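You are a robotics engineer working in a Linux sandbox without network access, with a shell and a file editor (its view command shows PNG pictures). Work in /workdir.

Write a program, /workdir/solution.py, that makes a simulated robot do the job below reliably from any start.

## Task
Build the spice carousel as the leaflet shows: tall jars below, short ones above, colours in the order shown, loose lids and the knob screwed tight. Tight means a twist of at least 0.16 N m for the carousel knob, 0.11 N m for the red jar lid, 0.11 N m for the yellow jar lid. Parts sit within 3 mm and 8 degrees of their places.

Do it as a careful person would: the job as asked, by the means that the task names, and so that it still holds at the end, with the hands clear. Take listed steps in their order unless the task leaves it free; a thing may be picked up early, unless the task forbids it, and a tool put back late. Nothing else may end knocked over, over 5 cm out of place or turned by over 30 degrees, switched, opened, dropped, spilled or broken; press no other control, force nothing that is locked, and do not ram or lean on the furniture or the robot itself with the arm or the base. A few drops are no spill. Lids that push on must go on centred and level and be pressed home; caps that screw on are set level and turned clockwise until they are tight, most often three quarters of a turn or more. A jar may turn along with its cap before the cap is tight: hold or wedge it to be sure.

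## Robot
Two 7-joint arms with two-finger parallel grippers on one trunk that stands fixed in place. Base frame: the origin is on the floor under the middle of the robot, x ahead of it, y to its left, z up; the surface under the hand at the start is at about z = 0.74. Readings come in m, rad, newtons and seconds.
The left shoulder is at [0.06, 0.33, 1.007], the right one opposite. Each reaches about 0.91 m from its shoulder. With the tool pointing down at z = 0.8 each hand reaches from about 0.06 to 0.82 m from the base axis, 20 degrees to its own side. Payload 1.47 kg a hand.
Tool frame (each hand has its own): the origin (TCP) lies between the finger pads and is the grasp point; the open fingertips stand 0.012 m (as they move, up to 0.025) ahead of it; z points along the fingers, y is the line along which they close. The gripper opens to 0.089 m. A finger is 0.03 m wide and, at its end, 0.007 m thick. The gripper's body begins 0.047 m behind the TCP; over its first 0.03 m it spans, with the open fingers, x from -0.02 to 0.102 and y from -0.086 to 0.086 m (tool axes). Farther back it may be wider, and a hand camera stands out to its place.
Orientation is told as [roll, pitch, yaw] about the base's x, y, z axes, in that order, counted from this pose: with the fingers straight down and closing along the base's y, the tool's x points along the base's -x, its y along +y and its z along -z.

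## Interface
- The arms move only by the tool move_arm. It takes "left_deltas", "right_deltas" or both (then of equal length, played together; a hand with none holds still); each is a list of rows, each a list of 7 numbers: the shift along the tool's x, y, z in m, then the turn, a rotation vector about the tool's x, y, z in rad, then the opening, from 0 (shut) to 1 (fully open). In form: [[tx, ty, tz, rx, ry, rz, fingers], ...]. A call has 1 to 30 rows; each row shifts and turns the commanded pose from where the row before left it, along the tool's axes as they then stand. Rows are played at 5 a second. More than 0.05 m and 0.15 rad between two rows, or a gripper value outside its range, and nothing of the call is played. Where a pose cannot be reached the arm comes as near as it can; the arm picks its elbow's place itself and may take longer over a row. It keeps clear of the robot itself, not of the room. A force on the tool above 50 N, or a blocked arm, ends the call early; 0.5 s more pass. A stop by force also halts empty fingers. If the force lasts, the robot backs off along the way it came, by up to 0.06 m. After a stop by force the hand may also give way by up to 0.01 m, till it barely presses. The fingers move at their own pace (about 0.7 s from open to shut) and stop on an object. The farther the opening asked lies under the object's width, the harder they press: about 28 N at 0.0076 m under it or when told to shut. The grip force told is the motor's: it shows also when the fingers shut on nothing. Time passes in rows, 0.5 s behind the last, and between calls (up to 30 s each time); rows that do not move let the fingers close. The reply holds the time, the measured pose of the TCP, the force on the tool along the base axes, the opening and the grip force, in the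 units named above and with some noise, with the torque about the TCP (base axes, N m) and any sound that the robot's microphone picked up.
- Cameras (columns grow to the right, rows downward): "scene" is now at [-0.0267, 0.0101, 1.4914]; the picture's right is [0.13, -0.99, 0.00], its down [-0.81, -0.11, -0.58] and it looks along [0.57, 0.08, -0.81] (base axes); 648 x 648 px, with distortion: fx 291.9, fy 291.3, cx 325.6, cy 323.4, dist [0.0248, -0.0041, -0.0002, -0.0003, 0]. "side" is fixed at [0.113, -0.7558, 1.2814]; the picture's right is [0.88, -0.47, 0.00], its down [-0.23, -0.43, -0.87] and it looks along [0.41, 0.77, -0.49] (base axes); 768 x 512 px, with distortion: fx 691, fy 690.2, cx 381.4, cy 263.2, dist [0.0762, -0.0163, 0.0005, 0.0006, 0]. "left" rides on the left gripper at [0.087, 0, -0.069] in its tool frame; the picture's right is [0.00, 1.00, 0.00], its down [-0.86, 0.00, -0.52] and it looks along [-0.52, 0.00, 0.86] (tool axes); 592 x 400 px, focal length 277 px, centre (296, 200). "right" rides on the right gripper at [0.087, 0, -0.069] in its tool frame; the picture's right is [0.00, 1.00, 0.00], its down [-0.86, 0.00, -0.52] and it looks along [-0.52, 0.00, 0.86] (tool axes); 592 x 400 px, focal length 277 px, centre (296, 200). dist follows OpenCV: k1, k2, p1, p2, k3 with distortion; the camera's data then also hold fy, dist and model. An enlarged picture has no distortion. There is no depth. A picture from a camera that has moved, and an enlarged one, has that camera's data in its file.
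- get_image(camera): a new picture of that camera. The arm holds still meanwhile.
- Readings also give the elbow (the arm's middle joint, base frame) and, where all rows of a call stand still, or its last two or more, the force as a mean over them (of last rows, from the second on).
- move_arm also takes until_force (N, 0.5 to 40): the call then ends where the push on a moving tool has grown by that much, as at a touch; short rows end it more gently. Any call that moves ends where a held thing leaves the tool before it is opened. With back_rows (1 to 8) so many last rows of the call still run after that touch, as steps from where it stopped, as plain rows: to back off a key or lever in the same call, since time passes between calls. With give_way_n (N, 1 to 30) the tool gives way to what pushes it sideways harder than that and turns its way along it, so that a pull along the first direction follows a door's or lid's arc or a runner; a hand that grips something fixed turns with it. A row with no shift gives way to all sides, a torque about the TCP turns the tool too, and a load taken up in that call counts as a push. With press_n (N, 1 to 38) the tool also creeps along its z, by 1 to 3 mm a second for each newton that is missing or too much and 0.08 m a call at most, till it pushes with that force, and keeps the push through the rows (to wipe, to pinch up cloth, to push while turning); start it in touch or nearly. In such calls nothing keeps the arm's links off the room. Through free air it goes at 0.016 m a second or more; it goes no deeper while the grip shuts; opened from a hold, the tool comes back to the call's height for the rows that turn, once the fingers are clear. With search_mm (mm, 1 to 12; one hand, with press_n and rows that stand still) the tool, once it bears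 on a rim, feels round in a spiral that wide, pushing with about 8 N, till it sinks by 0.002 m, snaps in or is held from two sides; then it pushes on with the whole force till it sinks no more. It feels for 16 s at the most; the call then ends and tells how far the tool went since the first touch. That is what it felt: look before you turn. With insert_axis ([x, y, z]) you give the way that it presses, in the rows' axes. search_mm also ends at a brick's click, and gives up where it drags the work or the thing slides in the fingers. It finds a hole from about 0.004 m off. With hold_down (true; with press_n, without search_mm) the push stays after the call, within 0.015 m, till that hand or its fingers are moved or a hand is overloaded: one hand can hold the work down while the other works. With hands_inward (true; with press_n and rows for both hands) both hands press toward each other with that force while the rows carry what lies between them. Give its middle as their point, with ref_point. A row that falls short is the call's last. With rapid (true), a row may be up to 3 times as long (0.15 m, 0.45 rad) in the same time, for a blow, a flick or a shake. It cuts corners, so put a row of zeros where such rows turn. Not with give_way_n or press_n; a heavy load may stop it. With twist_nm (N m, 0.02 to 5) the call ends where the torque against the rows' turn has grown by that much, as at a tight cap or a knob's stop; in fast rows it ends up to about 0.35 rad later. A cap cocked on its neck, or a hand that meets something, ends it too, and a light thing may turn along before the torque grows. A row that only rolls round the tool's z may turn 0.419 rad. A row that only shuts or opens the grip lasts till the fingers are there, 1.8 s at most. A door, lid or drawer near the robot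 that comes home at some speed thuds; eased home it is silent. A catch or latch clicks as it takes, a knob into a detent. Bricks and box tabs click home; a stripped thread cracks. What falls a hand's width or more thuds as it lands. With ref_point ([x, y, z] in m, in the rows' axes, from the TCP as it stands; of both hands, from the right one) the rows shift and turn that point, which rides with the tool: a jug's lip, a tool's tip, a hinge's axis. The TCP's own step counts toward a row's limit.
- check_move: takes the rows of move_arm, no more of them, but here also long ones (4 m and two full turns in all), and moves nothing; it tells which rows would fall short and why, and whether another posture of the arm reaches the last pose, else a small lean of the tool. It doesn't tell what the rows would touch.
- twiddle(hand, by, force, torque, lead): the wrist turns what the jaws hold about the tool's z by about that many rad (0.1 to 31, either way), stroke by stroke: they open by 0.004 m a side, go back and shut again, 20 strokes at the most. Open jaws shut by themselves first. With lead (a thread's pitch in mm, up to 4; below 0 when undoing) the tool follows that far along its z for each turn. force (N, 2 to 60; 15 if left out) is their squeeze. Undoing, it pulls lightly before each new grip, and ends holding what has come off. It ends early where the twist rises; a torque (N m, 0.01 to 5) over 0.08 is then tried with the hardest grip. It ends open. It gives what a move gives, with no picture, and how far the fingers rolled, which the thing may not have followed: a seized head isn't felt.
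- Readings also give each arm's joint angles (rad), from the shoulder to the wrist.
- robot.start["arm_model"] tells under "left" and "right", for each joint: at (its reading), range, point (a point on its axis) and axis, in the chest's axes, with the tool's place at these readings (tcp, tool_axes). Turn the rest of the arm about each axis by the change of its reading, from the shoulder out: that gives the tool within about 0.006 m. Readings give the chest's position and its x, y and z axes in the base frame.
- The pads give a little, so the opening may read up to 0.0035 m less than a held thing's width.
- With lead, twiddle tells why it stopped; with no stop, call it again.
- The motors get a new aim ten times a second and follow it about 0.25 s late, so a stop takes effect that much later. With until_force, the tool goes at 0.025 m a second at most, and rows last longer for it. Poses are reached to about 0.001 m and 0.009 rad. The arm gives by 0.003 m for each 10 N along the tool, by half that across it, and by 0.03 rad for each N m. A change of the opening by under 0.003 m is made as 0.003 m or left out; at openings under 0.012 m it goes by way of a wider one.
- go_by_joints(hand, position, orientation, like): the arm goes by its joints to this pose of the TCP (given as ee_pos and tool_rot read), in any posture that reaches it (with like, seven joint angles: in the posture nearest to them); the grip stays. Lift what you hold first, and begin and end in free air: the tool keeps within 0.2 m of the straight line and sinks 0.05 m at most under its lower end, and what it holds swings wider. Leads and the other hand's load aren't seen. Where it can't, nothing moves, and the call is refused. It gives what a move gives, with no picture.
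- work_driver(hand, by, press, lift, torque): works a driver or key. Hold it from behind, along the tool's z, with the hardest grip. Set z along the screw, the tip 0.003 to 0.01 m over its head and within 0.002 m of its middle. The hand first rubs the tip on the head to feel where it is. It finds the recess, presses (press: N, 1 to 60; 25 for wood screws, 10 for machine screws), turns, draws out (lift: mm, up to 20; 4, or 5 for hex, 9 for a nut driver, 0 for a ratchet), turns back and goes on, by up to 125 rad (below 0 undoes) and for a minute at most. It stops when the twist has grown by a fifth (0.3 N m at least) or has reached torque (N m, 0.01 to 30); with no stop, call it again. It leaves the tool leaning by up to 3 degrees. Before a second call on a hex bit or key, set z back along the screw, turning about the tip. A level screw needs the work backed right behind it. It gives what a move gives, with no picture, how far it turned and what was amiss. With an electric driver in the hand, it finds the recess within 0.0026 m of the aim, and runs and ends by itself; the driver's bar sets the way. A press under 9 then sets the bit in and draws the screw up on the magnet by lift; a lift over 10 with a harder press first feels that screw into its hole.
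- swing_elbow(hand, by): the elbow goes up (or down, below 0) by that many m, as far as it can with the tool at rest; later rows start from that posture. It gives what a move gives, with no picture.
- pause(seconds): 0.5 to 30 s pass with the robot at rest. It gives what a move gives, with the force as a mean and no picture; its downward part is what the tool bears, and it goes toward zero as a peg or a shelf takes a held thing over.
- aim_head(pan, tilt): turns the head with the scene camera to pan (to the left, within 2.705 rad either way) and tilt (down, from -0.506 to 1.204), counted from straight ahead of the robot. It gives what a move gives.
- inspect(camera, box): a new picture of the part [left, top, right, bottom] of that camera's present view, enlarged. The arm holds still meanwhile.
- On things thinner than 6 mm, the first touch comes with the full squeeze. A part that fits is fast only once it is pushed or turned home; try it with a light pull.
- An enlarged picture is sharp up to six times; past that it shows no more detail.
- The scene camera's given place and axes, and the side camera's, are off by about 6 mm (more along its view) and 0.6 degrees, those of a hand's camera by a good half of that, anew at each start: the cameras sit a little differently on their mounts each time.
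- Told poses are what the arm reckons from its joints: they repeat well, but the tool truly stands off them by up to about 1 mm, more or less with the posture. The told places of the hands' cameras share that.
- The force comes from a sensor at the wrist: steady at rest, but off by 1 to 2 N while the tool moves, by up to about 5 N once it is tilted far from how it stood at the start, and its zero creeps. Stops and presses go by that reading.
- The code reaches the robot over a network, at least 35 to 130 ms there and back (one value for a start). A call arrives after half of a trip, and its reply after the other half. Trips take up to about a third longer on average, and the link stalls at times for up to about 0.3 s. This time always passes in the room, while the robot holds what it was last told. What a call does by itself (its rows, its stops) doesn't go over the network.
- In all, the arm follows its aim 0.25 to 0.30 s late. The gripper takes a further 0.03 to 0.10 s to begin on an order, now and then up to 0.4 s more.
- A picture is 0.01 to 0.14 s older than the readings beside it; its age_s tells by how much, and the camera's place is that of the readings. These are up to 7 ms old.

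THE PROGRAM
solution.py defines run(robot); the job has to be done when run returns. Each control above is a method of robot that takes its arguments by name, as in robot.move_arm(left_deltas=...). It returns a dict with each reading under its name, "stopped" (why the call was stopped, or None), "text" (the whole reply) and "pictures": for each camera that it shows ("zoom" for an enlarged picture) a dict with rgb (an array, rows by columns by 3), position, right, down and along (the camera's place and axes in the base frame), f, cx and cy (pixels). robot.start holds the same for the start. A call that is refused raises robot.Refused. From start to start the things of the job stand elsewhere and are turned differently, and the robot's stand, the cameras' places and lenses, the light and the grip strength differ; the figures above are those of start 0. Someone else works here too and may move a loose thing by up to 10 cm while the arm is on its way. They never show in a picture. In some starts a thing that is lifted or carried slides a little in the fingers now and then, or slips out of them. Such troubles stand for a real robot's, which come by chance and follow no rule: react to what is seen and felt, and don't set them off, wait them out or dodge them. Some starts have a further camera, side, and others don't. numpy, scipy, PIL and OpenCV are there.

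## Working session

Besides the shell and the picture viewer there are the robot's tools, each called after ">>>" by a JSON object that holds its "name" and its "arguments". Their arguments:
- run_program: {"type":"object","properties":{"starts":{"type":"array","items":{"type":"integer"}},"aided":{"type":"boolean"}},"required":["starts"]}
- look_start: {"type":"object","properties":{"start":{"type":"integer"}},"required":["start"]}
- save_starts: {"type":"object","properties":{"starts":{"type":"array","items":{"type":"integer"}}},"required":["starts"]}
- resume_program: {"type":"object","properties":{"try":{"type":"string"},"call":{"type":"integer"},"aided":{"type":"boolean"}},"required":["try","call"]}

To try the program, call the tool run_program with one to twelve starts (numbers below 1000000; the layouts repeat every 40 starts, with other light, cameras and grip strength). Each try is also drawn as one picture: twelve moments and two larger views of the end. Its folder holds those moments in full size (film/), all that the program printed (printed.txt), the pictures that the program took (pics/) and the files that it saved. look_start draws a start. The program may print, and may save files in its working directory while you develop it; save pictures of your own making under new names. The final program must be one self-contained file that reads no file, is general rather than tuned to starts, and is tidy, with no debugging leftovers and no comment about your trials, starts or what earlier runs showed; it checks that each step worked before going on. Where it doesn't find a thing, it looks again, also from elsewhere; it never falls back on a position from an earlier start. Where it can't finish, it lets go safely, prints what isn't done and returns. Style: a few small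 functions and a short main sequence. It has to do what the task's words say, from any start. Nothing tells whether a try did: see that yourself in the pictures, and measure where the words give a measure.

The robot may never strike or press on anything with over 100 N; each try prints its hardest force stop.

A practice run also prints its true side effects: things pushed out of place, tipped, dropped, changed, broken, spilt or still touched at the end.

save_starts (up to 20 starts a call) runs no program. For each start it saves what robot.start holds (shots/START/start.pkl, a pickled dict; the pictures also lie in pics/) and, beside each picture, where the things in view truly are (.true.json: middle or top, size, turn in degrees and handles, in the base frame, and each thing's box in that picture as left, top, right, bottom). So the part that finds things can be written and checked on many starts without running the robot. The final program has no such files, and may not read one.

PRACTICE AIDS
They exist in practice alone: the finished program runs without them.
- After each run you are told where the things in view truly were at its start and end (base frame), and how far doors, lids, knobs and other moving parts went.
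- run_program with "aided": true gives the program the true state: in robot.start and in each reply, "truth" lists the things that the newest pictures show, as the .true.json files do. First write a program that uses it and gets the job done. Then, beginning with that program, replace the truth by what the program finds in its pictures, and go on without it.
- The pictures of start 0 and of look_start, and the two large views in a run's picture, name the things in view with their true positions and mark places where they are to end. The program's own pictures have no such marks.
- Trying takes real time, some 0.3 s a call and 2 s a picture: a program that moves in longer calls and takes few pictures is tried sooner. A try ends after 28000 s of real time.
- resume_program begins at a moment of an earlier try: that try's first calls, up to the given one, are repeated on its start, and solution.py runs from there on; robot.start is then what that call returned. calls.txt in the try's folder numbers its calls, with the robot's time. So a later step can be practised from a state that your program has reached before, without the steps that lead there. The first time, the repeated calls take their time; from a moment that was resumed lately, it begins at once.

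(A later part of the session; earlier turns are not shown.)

```bash
cd /workdir; cat dev/p2.py
```

```text
# ---------------------------------------------------------------- the arms

OPEN = 0.0888
TOOL_AT_ZERO = np.diag([-1.0, 1.0, -1.0])


class Trouble(Exception):
    """A step didn't go as planned."""


class Replan(Exception):
    """Nothing is amiss, but the step has to be planned anew."""


def attitude(heading, tilt):
    """The camera stands towards heading; the fingers lean that way by tilt (camera up), or away (camera low)."""
    return rot(heading * UP) @ rot([0, -tilt, 0]) @ np.diag([1.0, -1.0, -1.0])


def heading_of(R):
    return bearing(-R[:, 1]) - np.pi / 2


def shifted(pose, by):
    return pose[0] + by, pose[1]


def raised(pose, height):
    return shifted(pose, height * UP)


def at_least(pose, height):
    return raised(pose, max(height - pose[0][2], 0))


def backed_off(pose, distance):
    return shifted(pose, -distance * pose[1][:, 2])


def swung(pose, centre, angle):
    """The pose turned about the vertical through centre."""
    return centre + rot(angle * UP) @ (pose[0] - centre), rot(angle * UP) @ pose[1]


def arc(pose, centre, angle, rise=0.0, step=0.08):
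    return [raised(swung(pose, centre, angle * t), rise * t) for t in np.linspace(0, 1, int(abs(angle) / step) + 2)[1:]]


def line(start, end, turn=None, split=1):
    """Poses from start to end, split to a row. The heading changes by turn, or else the short way round."""
    (p0, R0), (p1, R1) = start, end
    turn = wrap(heading_of(R1) - heading_of(R0)) if turn is None else turn
    rest = Rotation.from_matrix(R0.T @ rot(-turn * UP) @ R1).as_rotvec()
    count = int(max(np.linalg.norm(p1 - p0) / 0.035, (abs(turn) + np.linalg.norm(rest)) / 0.14) + 1) * split
    return [(p0 + t * (p1 - p0), rot(t * turn * UP) @ R0 @ rot(t * rest)) for t in np.linspace(0, 1, count + 1)[1:]]


def through(stops):
    return [pose for a, b in zip(stops, stops[1:]) for pose in line(a, b)]


class Arm:
    """One arm with its gripper and camera. Poses are pairs (TCP, tool axes)."""

    def __init__(self, robot, readings, name):
        self.robot, self.readings, self.name = robot, readings, name
        self.side = 1 if name == "left" else -1
        self.shoulder = np.array([0.06, 0.33 * self.side, 1.007])
        self.rest = np.array([0.36, 0.54 * self.side, 1.07]), attitude(0.3 * self.side, 0.4)
        self.camera, self.opening = Camera(), OPEN
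        self.load = self.hold = self.origin = None

    def __getitem__(self, reading):
        return np.array(self.readings[f"{self.name}_{reading}"])

    @property
    def pose(self):
        return self["ee_pos"], Rotation.from_euler("xyz", self["tool_rot"]).as_matrix() @ TOOL_AT_ZERO

    @property
    def gap(self):
        return float(self["opening"])

    @property
    def is_parked(self):
        return np.linalg.norm(self.pose[0] - self.rest[0]) < 0.02

    def twist(self, centre):
        """The torque on the hand about the vertical through centre, once the arm is at rest."""
        self.readings.update(self.robot.pause(seconds=0.5))
        return (self["torque"] + np.cross(self.pose[0] - centre, self["ft_force"]))[2]

    def roll(self, pose):
        """The heading of a pose against the direction from the shoulder: about the angle of the last joint."""
        return wrap(heading_of(pose[1]) - bearing(pose[0] - self.shoulder))

    def wrist(self, pose):
        """About the middle of the wrist, which stands off the tool's axis towards a point under the shoulder."""
        on_axis = pose[0] - 0.2467 * pose[1][:, 2]
        towards = self.shoulder - 0.3 * (1 + pose[1][2, 2]) * UP - on_axis
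        return on_axis + 0.076 * unit(towards - (towards @ pose[1][:, 2]) * pose[1][:, 2])

    def elbow(self, wrist):
        """Where the elbow is when it stands as high as it goes."""
        way, reach = unit(wrist - self.shoulder), min(np.linalg.norm(wrist - self.shoulder), 0.648)
        along = (reach ** 2 + 0.2977 ** 2 - 0.3512 ** 2) / (2 * reach)
        return self.shoulder + along * way + np.sqrt(0.2977 ** 2 - along ** 2) * unit(UP - way[2] * way)

    def posture(self, pose):
        """Roughly the joint angles for a pose, with the elbow high and the forearm untwisted."""
        elbow = self.elbow(wrist := self.wrist(pose))
        azimuth = bearing(wrist - self.shoulder)
        upper, fore, tool = (np.arctan2(v @ level(azimuth), v[2]) for v in (elbow - self.shoulder, wrist - elbow, pose[1][:, 2]))
        upper, fore = upper - 0.177, fore + 0.223
        angles = -self.side * azimuth, upper, 0, fore - upper, 0, tool % (2 * np.pi) - fore, self.side * self.roll(pose)
        return [float(angle) for angle in angles]

    def bones(self, pose):
        """Points along the forearm and the wrist."""
        joints = [self.elbow(wrist := self.wrist(pose)), wrist, backed_off(pose, 0.2467)[0], backed_off(pose, 0.13)[0]]
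        return np.vstack([np.linspace(a, b, n) for a, b, n in zip(joints, joints[1:], (12, 4, 5))])

    @property
    def skin(self):
        """Points on the hand and the forearm as they stand."""
        rings = self.bones(self.pose)[:, None] + 0.05 * np.vstack([np.eye(3), -np.eye(3)])
        return np.vstack([hand_skin(self.pose, self.gap), *rings])

    def slack(self, pose):
        """How much farther the arm could stretch at this pose."""
        return 0.649 - np.linalg.norm(self.wrist(pose) - self.shoulder)

    def strain(self, pose):
        """The cost of a pose for the arm alone."""
        slack, roll = self.slack(pose), abs(self.roll(pose))
        return 20 * max(0.04 - slack, 0) + 0.4 * (roll / np.pi) ** 2 if slack > 0.006 and roll < 3.0 else np.inf

    def flight(self, start, end):
        """As line, but turning the way that keeps the last joint within its range."""
        roll = self.roll(start)
        if np.allclose(start[0], self.pose[0], atol=0.15) and abs(roll) > 2.4:
            joint = self["joint angles"][6] * self.side
            roll = joint + wrap(roll - joint)
        sweep = bearing(end[0] - self.shoulder) - bearing(start[0] - self.shoulder)
        return line(start, end, self.roll(end) - roll + sweep)

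    def rows(self, poses):
        return [[*map(float, R.T @ (q - p)), *map(float, Rotation.from_matrix(R.T @ Q).as_rotvec()), self.opening / OPEN]
                for (p, R), (q, Q) in zip([self.pose, *poses], poses)]

    def reaches(self, stops):
        """Asks the robot whether the arm, as it stands, can go through these poses."""
        poses = through([self.pose, *stops])
        rows = self.rows([poses[k] for k in np.unique(np.linspace(0, len(poses) - 1, 30).astype(int))])
        try:
            text = self.robot.check_move(**{f"{self.name}_deltas": rows})["text"]
        except self.robot.Refused:
            log("   check refused")  #D
            return False
        if "every row is in reach" not in text: log("   check:", text[text.find("(row"):][:130])  #D
        return "every row is in reach" in text

    def swing_to(self, pose):
        """Goes to a pose by the joints, which undoes the twists that rows leave in the arm. Tells whether it could."""
        angles = Rotation.from_matrix(pose[1] @ TOOL_AT_ZERO).as_euler("xyz")
        try:
            self.readings.update(self.robot.go_by_joints(
                hand=self.name, position=pose[0].tolist(), orientation=angles.tolist(), like=self.posture(pose)))
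            note(self, self.readings, pose)  #D
        except self.robot.Refused:
            log("   swing refused", self.name, pose[0], round(heading_of(pose[1]), 2), pose[1][2])  #D
            return False
        return True

    def play(self, poses, expect_stop=False, **options):
        """Follows the poses and comes to rest. Tells whether the move was stopped."""
        rows = self.rows(poses) + [[0.0] * 6 + [self.opening / OPEN]]
        for i in range(0, len(rows), 30):
            reply = self.robot.move_arm(**{f"{self.name}_deltas": rows[i:i + 30]}, **options)
            self.readings.update(reply)
            note(self, reply)  #D
            if reply["stopped"] and not expect_stop:
                raise Trouble(f"the {self.name} arm was stopped: {reply['stopped']}")
            if reply["stopped"]:
                return True
        return False

    def go(self, pose, **options):
        return self.play(line(self.pose, pose), **options)

    def settle_at(self, pose, within=0.0004):
        """Goes to a pose near by, and again while it stands off it."""
        for _ in range(3):
            if np.linalg.norm(self.pose[0] - pose[0]) < within and np.allclose(self.pose[1], pose[1], atol=15 * within):
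                return
            self.go(pose)
        if np.linalg.norm(self.pose[0] - pose[0]) > 0.003:
            raise Trouble(f"the {self.name} arm falls short")

    def touch(self, pose, force=7):
        """Goes slowly towards a pose. Tells whether it met something."""
        return self.go(pose, expect_stop=True, until_force=force)

    def feel_for_hole(self):
        """Rubs what the hand holds round on what it bears on, till it sinks. Tells whether it did."""
        height = self.pose[0][2]
        self.play([self.pose], expect_stop=True, press_n=8, search_mm=5, insert_axis=(-self.pose[1][2]).tolist())
        log("   felt", (height - self.pose[0][2]) * 1000, self.readings["text"][-300:])  #D
        return self.pose[0][2] < height - 0.004

    def fingers(self, opening):
        self.opening = min(opening, OPEN)
        self.play([])

    def grip(self, width):
        self.fingers(0.0)
        self.check_grip(width)

    def check_grip(self, width):
        if not -0.005 < self.gap - width < 0.0025:
            raise Trouble(f"the {self.name} hand closed to {self.gap:.4f} m, not on something {width:.4f} m wide")

    def look(self):
        picture = self.robot.get_image(camera=self.name)["pictures"][self.name]
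        view = View(picture, self.camera, *self.pose, self.gap)
        keep(self, view, picture)  #D
        return view


# ---------------------------------------------------------------- planning

class Hold:
    """A way to have a thing in the hand: its pose (p, R) in the tool frame, and its width between the pads."""

    def __init__(self, p, R, width):
        self.p, self.R, self.width = p, R, width

    def tool(self, thing, spin):
        """The tool's pose for a thing that stands so, the hand being turned round the thing's axis by spin."""
        R = thing.R @ rot(spin * UP) @ self.R.T
        return thing.p - R @ self.p, R

    def spin(self, thing, pose):
        return bearing((thing.R.T @ pose[1] @ self.R)[:, 0])

    def like(self, thing, pose):
        """The tool's pose for the thing that is most like the one given."""
        return self.tool(thing, self.spin(thing, pose))

    def carried(self, thing, pose):
        return thing.moved(pose[0] + pose[1] @ self.p, pose[1] @ self.R)


def pinch(height, tilt, width, depth, x=0.0):
    """The pads meet the thing's axis at that height, depth behind the fingertips and x off their middle."""
    R = attitude(0, tilt).T
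    return Hold(np.array([x, 0, tip_reach(width) - depth]) - height * R[:, 2], R, width)


def jar_holds(height):
    return ([pinch(height - 0.016, tilt, 0.042, 0.008, 0.007) for tilt in (0.35, 0.55, 0.15, 0.75)]
            + [pinch(height - 0.016, tilt, 0.042, 0.008) for tilt in (-0.75, -1.0, 1.0)]
            + [pinch(0.55 * height, tilt, 0.042, 0.007) for tilt in (0.8, -0.8, 1.57, -1.57)])


HOLDS = {
    "ring": [pinch(0.0047, 0.66, 0.040, 0.003, -0.012), pinch(0.004, 0.0, 0.040, 0.0025)],
    "tray": [pinch(0.020, 0.66, 0.025, 0.003, -0.012)],
    "sleeve": [pinch(0.060, tilt, 0.0224, 0.003, -0.012) for tilt in (0.66, 0.9)]
    + [pinch(0.06, 0.0, 0.0224, 0.008), pinch(0.055, 0.8, 0.0224, 0.0), pinch(0.035, 1.57, 0.0224, 0.006)],
    "lid": [pinch(0.0105, tilt, 0.043, 0.004, x) for tilt, x in ((0.0, 0.0), (0.15, 0.0), (0.3, -0.003), (0.5, -0.006))],
    "knob": [pinch(0.0475, tilt, 0.033, 0.007) for tilt in (0.78, 0.55, 0.3, 1.47, -1.47)]
    + [Hold(np.array([0, -0.03, tip_reach(0.06) - 0.006]), rot([-np.pi / 2, 0, 0]) @ rot(np.pi / 2 * UP), 0.060)],
    "tall": jar_holds(0.082), "open tall": jar_holds(0.082), "short": jar_holds(0.052), "open short": jar_holds(0.052),
}
STEADYING = {"tall": [pinch(0.034, tilt, 0.042, 0.007) for tilt in (-0.9, -1.0)],
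             "short": [pinch(0.025, -1.57, 0.042, 0.006)]}
SPINS = np.arange(24) * np.pi / 12
ROOM_NEEDED = np.array([1.5, 1.5, 3, 3, 4, 4, 8, 6, 4, 2, 10]) / 1000     # by each box of the hand
ROOM_IN_FLIGHT = np.maximum(2 * ROOM_NEEDED, 0.014)


def room(pose, gap, points, needed=ROOM_NEEDED):
    """How far each point is from the hand, in multiples of the room that is needed there (3 at most)."""
    q, boxes = (points - pose[0]) @ pose[1], hand_boxes(gap)
    q[:, 1] = abs(q[:, 1])
    near = (abs(q[:, 0] - 0.02) < 0.115) & (q[:, 1] < 0.105) & (q[:, 2] < 0.04)
    d = np.maximum(boxes[:, None, 0::2] - q[near], q[near] - boxes[:, None, 1::2])
    result = np.full(len(points), 3.0)
    result[near] = np.minimum((np.linalg.norm(np.maximum(d, 0), axis=2) / needed[:, None]).min(0), 3)
    return result


def hand_skin(pose, gap):
    """Points along the edges of the hand's boxes."""
    corners = box_corners(hand_boxes(gap))
    edges = [corners[:, i] * t + corners[:, i | bit] * (1 - t)
             for bit in (1, 2, 4) for i in range(8) if not i & bit for t in np.linspace(0, 1, 7)]
    return pose[0] + np.vstack(edges) @ pose[1].T


class Obstacles:
    """Points on all that a hand may run into, each with its owner if that could be moved away."""

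    def __init__(self, fixed, loose):
        self.loose = list(loose)
        pieces = [fixed] + [t.skin for t in self.loose]
        self.points, self.owners = np.vstack(pieces), np.repeat(np.arange(len(pieces)) - 1, [len(p) for p in pieces])

    def wrist_room(self, arm, pose):
        wrist = arm.wrist(pose)
        return (cdist([wrist], self.points)[0] - 0.055) / 0.01 if wrist[2] < 1.0 else np.array(3.0)

    def judge(self, arm, poses, gap, ground=MAT):
        """The cost of coming to the first pose by way of the others (infinite if it can't be) and what is in the way."""
        strain = arm.strain(poses[0])
        rooms, corners = np.full(len(self.points), 3.0), box_corners(hand_boxes(gap))
        for pose in poses:
            heights = (pose[0][2] + corners @ pose[1][2]).min(1).reshape(2, -1) - ground
            if strain == np.inf or heights[:, :2].min() < 0 or heights[:, 2:].min() < 0.007 or arm.wrist(pose)[2] < ground + 0.07:
                return np.inf, []
            rooms = np.minimum(rooms, np.minimum(room(pose, gap, self.points), self.wrist_room(arm, pose)))
        owners = np.unique(self.owners[rooms < 1])
        if -1 in owners:
            return np.inf, []
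        blockers, least = [self.loose[i] for i in owners], rooms[~np.isin(self.owners, owners)].min()
        return strain + 0.3 * (3 - least) + sum(5 if t.kind == "tray" else 1.5 for t in blockers), blockers

    def passable(self, poses, gap, arm):
        """Whether the hand and what it carries pass all with room to spare."""
        for pose in poses:
            if room(pose, gap, self.points, ROOM_IN_FLIGHT).min() < 1 or self.wrist_room(arm, pose).min() < 1:
                return False
            if arm.load:
                skin = arm.hold.carried(arm.load, pose).skin
                centre = (skin.min(0) + skin.max(0))[:2] / 2
                radius = np.linalg.norm(skin[:, :2] - centre, axis=1).max() + 0.015
                under = np.linalg.norm(self.points[:, :2] - centre, axis=1) < radius
                if skin[:, 2].min() < self.points[under, 2].max(initial=MAT) + 0.015:
                    return False
        return True


class Seat:
    """Where a thing is to go: offset from a base part, in that part's axes, and by depth below the mouth of the fit."""

    def __init__(self, base, offset=(0, 0, 0), depth=0.009, holds=None):
        self.base, self.offset, self.holds = base, np.array(offset, float), holds
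        self.depth, self.entry = depth, depth + 0.007

    def ghost(self, thing):
        return thing.moved(self.base.p + self.base.R @ self.offset, self.base.R)


Stance = namedtuple("Stance", "cost pose blockers")
Way = namedtuple("Way", "cost key arm hold take put")
Crew = namedtuple("Crew", "cost key turn turner hold start sweep holder steady blockers")


def stances(arm, hold, thing, gap, obstacles, spins=SPINS, rise=0.09):
    """The best ways for the hand to stand round a thing."""
    found, ground = [], min(MAT, thing.skin[:, 2].min()) - 0.0002
    for spin in spins:
        pose = hold.tool(thing, spin)
        if pose[1][2, 2] < -0.4 and abs(pose[1][2, 1]) < 0.3 and arm.slack(raised(pose, rise)) > 0.004:
            cost, blockers = obstacles.judge(arm, [raised(pose, h) for h in (0, 0.025, 0.05, 0.075, 0.1)], gap, ground)
            found += [Stance(cost + 2 * abs(pose[1][2, 1]), pose, blockers)] * int(cost < np.inf)
    return sorted(found, key=lambda s: s.cost)[:3]


def best_stroke(costs, steps):
    """Of the costs at all SPINS, the run of one of these lengths that is best: its cost, upper end and sweep."""
    options = [(np.max([np.roll(costs, k) for k in range(n + 1)], 0) + 0.8 / n, n) for n in steps]
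    worst, n = min(options, key=lambda option: option[0].min())
    return worst.min(), worst.argmin(), n * SPINS[1]


def crews(arms, tray, jar, lid, obstacles, tried):
    """Ways for one hand to steady a jar in its pocket while the other turns the lid, the tray being turned first."""
    outward, found = bearing(jar.p - tray.p), []
    neighbours = np.vstack([t.skin for t in tray.riders if t is not jar])
    rod = np.r_[tray.p[:2], 0] + np.arange(0.85, 0.92, 0.004)[:, None] * UP
    for grip, off, hold in product(STEADYING[jar.kind], (0, -0.2, 0.2), HOLDS["lid"]):
        steady = grip.tool(jar, outward + off - bearing(jar.R[:, 0]))
        poses, other_hand = [hold.tool(lid, spin) for spin in SPINS], hand_skin(steady, 0.042)
        rooms = np.array([min(room(pose, 0.048, other_hand, np.maximum(ROOM_NEEDED * 0.8, 0.004)).min(),
                              room(pose, 0.048, rod, ROOM_NEEDED + 0.004).min()) for pose in poses])
        crowding = np.where(rooms < 1, np.inf, 1 / np.maximum(rooms, 1)) + 0.3 * (3 - room(steady, 0.05, neighbours).min())
        for side, (turner, holder) in product(np.arange(-5, 6) * np.pi / 12, (arms, arms[::-1])):
            turn = wrap(np.pi + side - outward)
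            turned, held = [swung(pose, tray.p, turn) for pose in poses], swung(steady, tray.p, turn)
            strains = [c if c == np.inf else c + turner.strain(raised(pose, 0.02)) for c, pose in zip(crowding, turned)]
            cost, k, sweep = best_stroke(np.array(strains), (1, 2, 3, 4))
            if cost < np.inf:
                more, blockers = obstacles.judge(holder, [backed_off(held, d) for d in (0, 0.02, 0.04, 0.07, 0.11)], 0.06)
                askew = abs(wrap(holder.roll(held) - np.pi)) * abs(held[1][2, 0])
                apart = min(cdist(holder.bones(held), turner.bones(turned[k - n])).min() for n in (0, round(sweep / SPINS[1])))
                cost += more + askew ** 2 + 30 * max(0.15 - apart, 0) + tried[key := (jar.kind, turner, side)]
                found.append(Crew(cost, key, turn, turner, hold, turned[k], sweep, holder, held, blockers))
    return sorted((crew for crew in found if crew.cost < np.inf), key=lambda crew: crew.cost)
```

```bash
cd /workdir; cat dev/p3.py
```

```text
# ---------------------------------------------------------------- the bench

SURVEY = ((0.50, 0.30, -2.2, 0.2), (0.56, 0.36, -1.3, 0.55), (0.60, 0.17, -0.2, 0.55),
          (0.44, 0.17, 0.0, 0.55), (0.45, 0.42, 0.1, 0.55), (0.60, 0.38, 1.0, 0.55))   # x, y, heading, tilt
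BUILT_IN = np.array([0.004, 0.004, 0.001, 0.02, 0.02, 1e-5])
IN_HAND = np.array([0.004, 0.004, 0.004, 1e-5, 1e-5, 1e-5])


def insist(possible):
    """Gives up a plan that the arm can't follow."""
    if not possible:
        raise Replan


class Bench:
    """What stands where on the table, and the two arms that work there."""

    def __init__(self, robot, foot, parts):
        readings = dict(robot.start)
        self.arms = [Arm(robot, readings, name) for name in ("left", "right")]
        self.foot, self.loose, self.built = foot, list(parts), [foot]
        self.typical = self.leaflet = self.clutter = self.area = None
        self.plan, self.tried = None, Counter()

    @property
    def things(self):
        return self.built + self.loose

    @property
    def top(self):
        """The highest tray on the rod, or the foot before there is one."""
        return [t for t in self.built if t.kind in ("foot", "tray")][-1]

    def obstacles(self, fixed=(), without=(), points=()):
        fixed = [t for t in (*self.built, *fixed) if t not in without]
        return Obstacles(np.vstack([self.leaflet, self.clutter, *points] + [t.skin for t in fixed]),
                         [t for t in self.loose if t not in (*fixed, *without)])

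    def partner(self, arm):
        return self.arms[arm.side > 0]

    def route(self, arm, start, end):
        """Poses from over start to over end that pass above everything. A load rises no sooner than it must."""
        obstacles = self.obstacles(without=[arm.load], points=[self.partner(arm).skin])
        poses, floor = [start, *arm.flight(start, end)], min(start[0][2], end[0][2])
        if arm.load:
            poses = [raised(pose, floor - pose[0][2]) for pose in poses]
        legs = [[a, *line(a, b, split=3)] for a, b in zip(poses, poses[1:])]

        def climb(legs, top=floor):
            for leg in legs:
                while not obstacles.passable([at_least(pose, top) for pose in leg], max(arm.opening, arm.gap), arm):
                    insist((top := top + 0.012) < 1.16)
                yield top

        tops = np.minimum([*climb(legs)], [*climb(legs[::-1])][::-1])
        return [at_least(pose, tops[max(k - 2, 0):k + 2].max()) for k, pose in enumerate(poses)]

    def travel(self, arm, end, within=0.002):
        """Goes to a pose by rows."""
        stops = self.route(arm, arm.pose, end)
        arm.play(through([arm.pose, stops[0], *stops]))
        if stops[-1][0][2] > end[0][2]:
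            arm.settle_at(stops[-1], 0.005)
        arm.settle_at(end, within)

    def gate(self, arm, pose):
        """A pose like this one that can be swung to or from: high, well within reach and clear of the other arm."""
        if not self.partner(arm).is_parked:
            pose = shifted(pose, np.array([0, arm.side * max(0.25 - arm.side * pose[0][1], 0), 0]))
        out = (pose[0] - arm.shoulder) * [1, 1, 0]
        pose = shifted(pose, unit(out) * min(0.55 - np.linalg.norm(out), 0))
        lowest = min(hand_skin(pose, OPEN)[:, 2].min(), arm.wrist(pose)[2] - 0.05)
        return raised(pose, max(max(t.at(t.shape.height)[2] for t in self.built) + 0.065 - lowest, 0))

    def approach(self, arm, end, within=0.002):
        """Brings the empty hand to a pose, with the arm in its plain posture."""
        if np.linalg.norm((gate := self.gate(arm, arm.pose))[0] - arm.pose[0]) > 0.005:
            self.travel(arm, gate, 0.02)
        if not arm.swing_to(gate := self.gate(arm, end)) and arm.swing_to(arm.rest):
            arm.swing_to(gate)
        if not np.allclose(arm.pose[0], end[0], atol=within) or arm.gap < arm.opening - 0.003:
            insist(end is arm.rest or arm.reaches([*self.route(arm, arm.pose, end), end]))
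            self.travel(arm, end, within)

    def clear_above(self, arm, pose):
        """The lowest pose over this one at which the hand is clear of everything."""
        obstacles = self.obstacles(without=[arm.load], points=[self.partner(arm).skin])
        while not obstacles.passable([pose], arm.gap if arm.load else OPEN, arm) and pose[0][2] < 1.1:
            pose = raised(pose, 0.01)
        return pose

    def park(self, arm):
        if not arm.is_parked:
            self.approach(arm, arm.rest, 0.01)


# ---------------------------------------------------------------- looking

def sweep(bench, shift):
    """Takes pictures of the whole table with both hands."""
    views = []
    for (x, y, heading, tilt), arm in product(SURVEY, bench.arms):
        arm.opening = OPEN
        pose = np.array([x + shift, 0.04 + y * arm.side + shift, 1.05]), attitude(heading * arm.side, tilt)
        arm.play(arm.flight(arm.pose, pose))
        views.append(arm.look())
    return views


def survey(bench):
    """Calibrates the hand cameras and finds all parts."""
    views, cameras = [arm.look() for arm in bench.arms], [arm.camera for arm in bench.arms]
    large = [t for t in bench.things if t.kind in ("foot", "tray")]
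    for shift in (0.0, 0.04, -0.04):
        views += sweep(bench, shift)
        bench.typical = calibrate(views, cameras)
        if not (missing := search(large, views, [], bench.typical)):
            bench.leaflet = leaflet_points(views, bench.foot)
            if not (missing := search([t for t in bench.loose if t not in large], views, large, bench.typical, bench.leaflet)):
                break
    else:
        raise Trouble("can't find the " + ", the ".join(map(str, missing)))
    standing = [t for t in bench.things if t.tilt < 0.01]
    fit(standing, views, STANDING, bench.things, (0.002, 0.001), cameras)
    bench.area = cv2.convexHull(np.float32([t.p[:2] for t in standing]))
    edge = max(bench.foot.p[1] + 0.49, *(t.skin[:, 1].max() + 0.004 for t in bench.loose))
    bench.clutter = np.mgrid[0.3:0.9:0.012, 0:0.25:0.012, 0:1].reshape(3, -1).T + [0, edge, MAT + 0.04]


def resurvey(bench):
    """Looks for all loose things afresh."""
    views, missing = [], list(bench.loose)
    log("resurvey")  #D
    for arm in bench.arms:
        bench.park(arm)
    for shift in (0.0, 0.04, -0.04):
        views += sweep(bench, shift)
        find_carousel(bench, views)
        missing = [t for t in missing + fallen_jars(bench, views) if not confirm(bench, t, views)]
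        if missing:
            missing = search(missing, views, [t for t in bench.things if t not in missing], bench.typical, bench.leaflet)
        if not missing:
            return
    raise Trouble("can't find the " + ", the ".join(map(str, missing)))


def find_carousel(bench, views):
    """Measures the carousel, and searches round its place if it isn't there."""
    try:
        check_carousel(bench, views)
    except Trouble:
        shifts = ((guess.p - bench.top.p) * [1, 1, 0] for guess in EdgeStack(views).guesses([bench.top], 20))
        shift = next((s for s in shifts if np.linalg.norm(s) < 0.12), 0)
        log("   carousel moved", shift)  #D
        for part in bench.built:
            if not part.is_jar:
                part.place(part.p + shift, part.R)
        check_carousel(bench, views)


def fallen_jars(bench, views):
    """The jars that have left their pockets in the top tray. They count as loose again."""
    shares = {jar: fit([jar.moved(jar.p, jar.R)], views, BUILT_IN, [t for t in bench.things if t is not jar])[0]
              for jar in bench.top.riders}
    log("   riders", *(f"{j.colour} {s / bench.typical:.2f}" for j, s in shares.items()))  #D
    fallen = [jar for jar, share in shares.items() if share < 0.35 * bench.typical]
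    for jar in fallen:
        bench.top.riders.remove(jar)
        bench.built.remove(jar)
        bench.loose.append(jar)
    return fallen


def confirm(bench, thing, views):
    """Refits a loose thing where it is thought to be. Tells whether it is there."""
    others = [t for t in bench.things if t is not thing]
    found = thing.moved(np.r_[thing.p[:2], MAT], rot(bearing(thing.R[:, 0]) * UP))
    share = fit([found], views, STANDING, others)[0] if thing.tilt < 0.03 and thing.p[2] < MAT + 0.004 else 0
    if share < 0.75 * bench.typical:
        share, found = locate(thing, views, others, 0.8 * bench.typical)
    if share < 0.7 * bench.typical or np.linalg.norm(found.middle - thing.middle) > 0.002: log("   confirm", thing, round(share / bench.typical, 2), (found.middle - thing.middle) * 1000, round(found.tilt, 3), colour_of(found, views, others))  #D
    look_alikes = thing.is_jar or thing.kind == "lid"
    if share < 0.6 * bench.typical or look_alikes and colour_of(found, views, others) not in (thing.colour, None):
        return False
    thing.place(found.p, found.R)
    return True


def strayed(bench, view):
    """Whether a standing thing that should be in plain view is gone from its place."""
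    for thing in (t for t in bench.loose if t.tilt < 0.01):
        others = [t for t in bench.things if t is not thing]
        if view.shows(thing.skin).all() and len(thing.outline(view.p, others)[0]) > 0.8 * len(thing.outline(view.p)[0]):
            share = fit([thing.moved(thing.p, thing.R)], [view], STANDING, others, (0.004, 0.0015))[0] / bench.typical
            if share < 0.55: log("   strayed?", thing, round(share, 2), round(np.linalg.norm(thing.p - view.p), 2))  #D
            if share < 0.3:
                return True
    return False


def refit(bench, part, views, held=None):
    """Measures where a part of the carousel is, and returns how much higher it seems than it should be."""
    before, R, fits = part.p, part.R, []
    others = [t for t in (*bench.things, held) if t and t not in [arm.load for arm in bench.arms]]
    for turn in (0, -0.17, 0.17, -0.35, 0.35, 0.52)[:6 if part.kind == "tray" else 1]:
        part.place(before, R @ rot(turn * UP))
        share = fit([part], views, STANDING if part is bench.foot else BUILT_IN, others)[0]
        fits.append((share - 0.05 * bool(turn), part.p, part.R))
        if share > 0.8 * bench.typical:
            break
    share, *pose = max(fits, key=lambda f: f[0])
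    part.place(*pose)
    higher, ray = part.p[2] - before[2], np.mean([unit(part.at(0.04) - view.p) for view in views], 0)
    shift = -higher * ray * 6 * ray[2] / (6 * ray[2] ** 2 + 1)       # a picture tells least along its line of sight
    part.place(np.r_[(part.p + shift)[:2], before[2]], part.R)
    log("   refit", part, round(share / bench.typical, 2), ((part.p - before)[:2] * 1000).round(1), round(higher * 1000, 1), part.p, part.R[:2, 2].round(3), round(bearing(part.R[:, 0]), 3))  #D
    if share < 0.45 * bench.typical:
        raise Trouble(f"the {part} isn't where it should be")
    return higher


def check_carousel(bench, views, jar=None, held=None):
    """Measures the top tray with its jars, or the foot before there is one, and then the one jar."""
    refit(bench, bench.top, views, held)
    for part in bench.built:
        if not part.is_jar:
            part.place(part.p + (bench.top.at(0.02) - part.at(0.02)) * [1, 1, 0], part.R)
    if jar and jar.is_jar:
        refit(bench, jar, views, held)


def slide_in_hand(bench, arm, view):
    """Measures how far the held thing lies from where it was gripped."""
    if arm.gap < arm.hold.width - 0.005:
        raise Trouble(f"the {arm.load} has slipped out of the hand")
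    expected, was_down = arm.hold.carried(arm.load, arm.pose), arm.pose[1] @ -arm.origin[1][2]
    starts = [(0, -UP)] + [(sag, down) for sag in (0.005, 0.01, 0.015) for down in (-UP, was_down)]
    fits = [(fit([held := expected.moved(expected.p + sag * down, expected.R)], [view], IN_HAND)[0] - 6 * sag, held.p)
            for sag, down in starts]
    share, place = max(fits, key=lambda f: f[0])
    log("   in hand", round(share / bench.typical, 2), ((place - expected.p) * 1000).round(1), arm.gap)  #D
    return (place - expected.p) * (share > 0.4 * bench.typical)


# ---------------------------------------------------------------- choosing how

def ways(bench, thing, seat):
    """Ways to take a thing and set it on a seat, best first. Those that were tried in vain count as worse."""
    ghost, found = seat.ghost(thing), []
    rise = seat.entry + (0.07 if thing.is_jar else 0.01)
    here, there = bench.obstacles(fixed=[thing]), bench.obstacles(without=[thing])
    for (rank, hold), arm in product(enumerate(HOLDS[thing.kind][:seat.holds]), bench.arms):
        key = arm, hold, *np.rint(np.r_[thing.p, ghost.p] / 0.03)
        if bench.tried[key] < 1 and (takes := stances(arm, hold, thing, hold.width + 0.013, here)):
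            extra = 0.04 * rank + 0.3 * np.linalg.norm(thing.p - arm.shoulder) + 0.05 * arm.is_parked + bench.tried[key]
            for take, put in product(takes, stances(arm, hold, ghost, hold.width + 0.006, there, rise=rise)):
                twist = 0.05 * abs(arm.roll(take.pose) - arm.roll(put.pose))
                found.append(Way(take.cost + put.cost + extra + twist, key, arm, hold, take, put))
    return sorted(found, key=lambda way: way.cost)


def free_spots(bench, thing, keep_clear):
    """Places on the mat for a thing to wait, the roomiest and handiest first."""
    others = np.vstack([t.skin[::3] for t in bench.things if t is not thing] + [bench.leaflet[::19], *keep_clear])
    others, radius, scored, spots = others[others[:, 2] < MAT + 0.1, :2], thing.shape.r.max(), [], []
    for spot in np.mgrid[0.36:0.86:0.02, -0.4:0.5:0.02].reshape(2, -1).T:
        free = np.linalg.norm(others - spot, axis=1).min() - radius
        on_mat = cv2.pointPolygonTest(bench.area, tuple(spot), True) > radius - 0.01
        if free > 0.015 and on_mat and np.linalg.norm(spot - bench.foot.p[:2]) > 0.125 + radius:
            scored.append((min(free, 0.05) - 0.08 * np.linalg.norm(spot - [0.5, 0.3 * thing.p[1]]), spot))
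    for _, spot in sorted(scored, key=lambda s: -s[0]):
        if all(np.linalg.norm(spot - s) > 0.05 for s in spots) and np.linalg.norm(spot - thing.p[:2]) > 0.03:
            spots.append(spot)
    return spots[:12]


def leads_on(bench, thing, ghost, seat):
    """Whether a thing that waited as ghost could go on from there to its seat, or at least be stood up."""
    bench.loose[bench.loose.index(thing)] = ghost
    upright = Seat(ghost.moved(np.r_[ghost.middle[:2], MAT]))
    options = ways(bench, ghost, seat) or ghost.tilt > 0.5 and ways(bench, ghost, upright)
    bench.loose[bench.loose.index(ghost)] = thing
    return bool(options)


def set_aside(bench, thing, seat=None, keep_clear=(), depth=0):
    """Moves a thing, or what hems it in, to a free spot, from which it can go on to seat if that is given."""
    poses = [resting(thing, 0, 0)]
    if thing.tilt > 0.5:
        poses += [resting(thing, 1.47 if thing.kind == "knob" else 1.57, yaw) for yaw in (np.pi, 2.4, -2.4)]
    for crowded, pose, spot in product((False, True), poses, free_spots(bench, thing, keep_clear)):
        stop = Seat(pose.moved(pose.p + np.r_[spot - pose.middle[:2], 0], pose.R))
        if any(stop.base.holds(t.skin, 0.01).any() for t in bench.things if t is not thing):
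            continue
        options = [w for w in ways(bench, thing, stop) if not w.put.blockers and (crowded and depth < 2 or not w.take.blockers)]
        if options and (seat is None or leads_on(bench, thing, stop.base, seat)):
            way = options[0]
            log("set aside", thing, thing.middle, "->", stop.base.middle, round(stop.base.tilt, 1), *way.take.blockers)  #D
            if way.take.blockers:
                return set_aside(bench, way.take.blockers[0], None, [hand_skin(way.take.pose, OPEN), *keep_clear], depth + 1)
            return carry(bench, thing, stop, way)
    raise Trouble(f"no way to move the {thing}")


def prepare(bench, thing, seat):
    """Makes a way from the thing to its seat, setting it or other things aside where need be."""
    for _ in range(8):
        if not (options := ways(bench, thing, seat)):
            set_aside(bench, thing, seat)
        elif blockers := options[0].take.blockers + options[0].put.blockers:
            set_aside(bench, blockers[0], None, [hand_skin(s.pose, OPEN) for s in (options[0].take, options[0].put)])
        else:
            return options[0]
    raise Trouble(f"no way to bring the {thing}")


# ---------------------------------------------------------------- handling

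def hover(bench, arm, pose, height=0.05):
    """Brings the open hand over a pose, with the other one out of the way, and takes a picture."""
    bench.park(bench.partner(arm))
    arm.opening = OPEN
    bench.approach(arm, bench.clear_above(arm, raised(pose, height)))
    return arm.look()


def straddle(arm, thing, pose, opening):
    """Comes straight down round a thing."""
    arm.opening = opening
    arm.settle_at((np.r_[pose[0][:2], arm.pose[0][2]], pose[1]), 0.001)
    if arm.touch(pose) and arm.pose[0][2] > pose[0][2] + 0.003:
        raise Trouble(f"the hand met something on its way down to the {thing}")
    arm.settle_at(pose)


def lookout(bench, arm, seat, pose):
    """The pose over a seat from which the hand sees it past what it holds."""
    aside = 0.045 * level(bearing(pose[0] - arm.shoulder) + arm.side * 2.0)
    return bench.clear_above(arm, shifted(raised(pose, seat.entry), aside * (seat.base in bench.built)))


def can_carry(bench, thing, seat, way, stops=()):
    """Whether the arm, as it stands over the thing, can take it by these stops all the way to its seat."""
    arm, stops = copy(way.arm), [way.arm.pose, *stops]
    arm.load, arm.hold, arm.opening = thing, way.hold, way.hold.width
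    for end in (lookout(bench, arm, seat, way.put.pose), raised(way.put.pose, seat.entry)):
        stops += [*bench.route(arm, stops[-1], end), end]
    return arm.reaches(stops[1:] + [way.put.pose])


def take(bench, thing, seat, way):
    """Takes the thing up after a close look, from three sides if it doesn't stand upright."""
    arm, hold, bench.plan = way.arm, way.hold, way.key
    log("take", thing, thing.middle, arm.name, "hold", HOLDS[thing.kind].index(hold), "head", round(heading_of(way.take.pose[1]), 2), round(heading_of(way.put.pose[1]), 2), "cost", round(way.take.cost, 2), round(way.put.cost, 2))  #D
    sides = [attitude(bearing(thing.p - arm.shoulder) + turn, 0.55) for turn in (-0.5, 0.5) * int(thing.tilt > 0.01)]
    views = [hover(bench, arm, (thing.middle - 0.06 * level(heading_of(R)), R), 0.11) for R in sides]
    views.append(hover(bench, arm, way.take.pose))
    if not confirm(bench, thing, views) or strayed(bench, views[-1]):
        resurvey(bench)
        bench.plan = None
        raise Replan
    spins = hold.spin(thing, way.take.pose) + np.array([0, -0.13, 0.13])
    found = [s for s in stances(arm, hold, thing, hold.width + 0.011, bench.obstacles(fixed=[thing]), spins) if not s.blockers]
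    insist(found and can_carry(bench, thing, seat, way, [found[0].pose]))
    straddle(arm, thing, found[0].pose, hold.width + 0.012)
    arm.grip(hold.width)
    p, R = arm.origin = arm.pose
    arm.load, arm.hold = thing, Hold((thing.p - p) @ R * [1, 0, 1] + hold.p * [0, 1, 0], R.T @ thing.R, hold.width)
    arm.go(bench.clear_above(arm, raised(arm.pose, 0.03)))
    insist(can_carry(bench, thing, seat, way))


def lower(bench, arm, seat, planned):
    """Leads the held thing down on to its seat after a close look, and leaves the fingers shut."""
    thing, gripped = arm.load, arm.hold
    for missed in range(4):
        bench.travel(arm, lookout(bench, arm, seat, arm.hold.like(seat.ghost(thing), planned)))
        view, arm.hold = arm.look(), gripped
        slide = slide_in_hand(bench, arm, view)
        sideways = (missed % 2 or thing.tilt > 0.5) and np.linalg.norm(slide[:2]) > 0.0015
        sag = max(-slide[2], 0) * (slide[2] < -0.003)
        arm.hold = Hold(gripped.p + np.r_[slide[:2] * sideways, -sag] @ arm.pose[1], gripped.R, gripped.width)
        if seat.base in bench.built and seat.base is not bench.foot:
            check_carousel(bench, [view], seat.base, arm.hold.carried(thing, arm.pose))
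        pose = arm.hold.like(seat.ghost(thing), planned)
        bench.travel(arm, raised(pose, seat.entry), 0.0004)
        for force in (7, 12, 12):
            met = arm.touch(raised(pose, -0.0015 - sag), force)
            log("   lowered", met, (arm.pose[0] - pose[0]) * 1000, arm["ft_force"])  #D
            short = arm.pose[0][2] - pose[0][2]
            if short > seat.depth - 0.003 and seat.base is bench.foot and arm.feel_for_hole():
                pose = np.r_[arm.pose[0][:2], pose[0][2]], pose[1]
            elif not 0.003 < short < seat.depth - 0.003:
                break
        lowest = arm.pose
        if short < min(0.006, seat.depth - 0.003):
            return
        if arm.touch(raised(pose, seat.entry + 0.01), 10):        # it has caught already
            return arm.go(lowest)
    raise Trouble(f"the {thing} doesn't go on to its seat")


def release(bench, arm):
    """Opens the fingers a little and lifts the hand clear."""
    if arm.load:
        left = arm.hold.carried(arm.load, arm.pose)
        arm.load.place(left.p, left.R)
    arm.load = None
    arm.fingers(arm.opening or arm.gap + 0.007)
    arm.go(bench.clear_above(arm, raised(arm.pose, 0.05)))
    arm.fingers(OPEN)


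def carry(bench, thing, seat, way):
    """Takes the thing to a free spot."""
    take(bench, thing, seat, way)
    lower(bench, way.arm, seat, way.put.pose)
    release(bench, way.arm)
    if not confirm(bench, thing, [way.arm.look()]):
        raise Trouble(f"the {thing} didn't stay where it was put")


def bring(bench, thing, seat):
    """Takes the thing and sets it on its seat. Returns the arm, which still holds it."""
    bench.plan = (way := prepare(bench, thing, seat)).key
    if seat.base is bench.foot:                               # what the hand will hold hides the rod
        check_carousel(bench, [hover(bench, way.arm, way.put.pose, seat.entry + 0.02)])
    take(bench, thing, seat, way)
    lower(bench, way.arm, seat, way.put.pose)
    return way.arm
```

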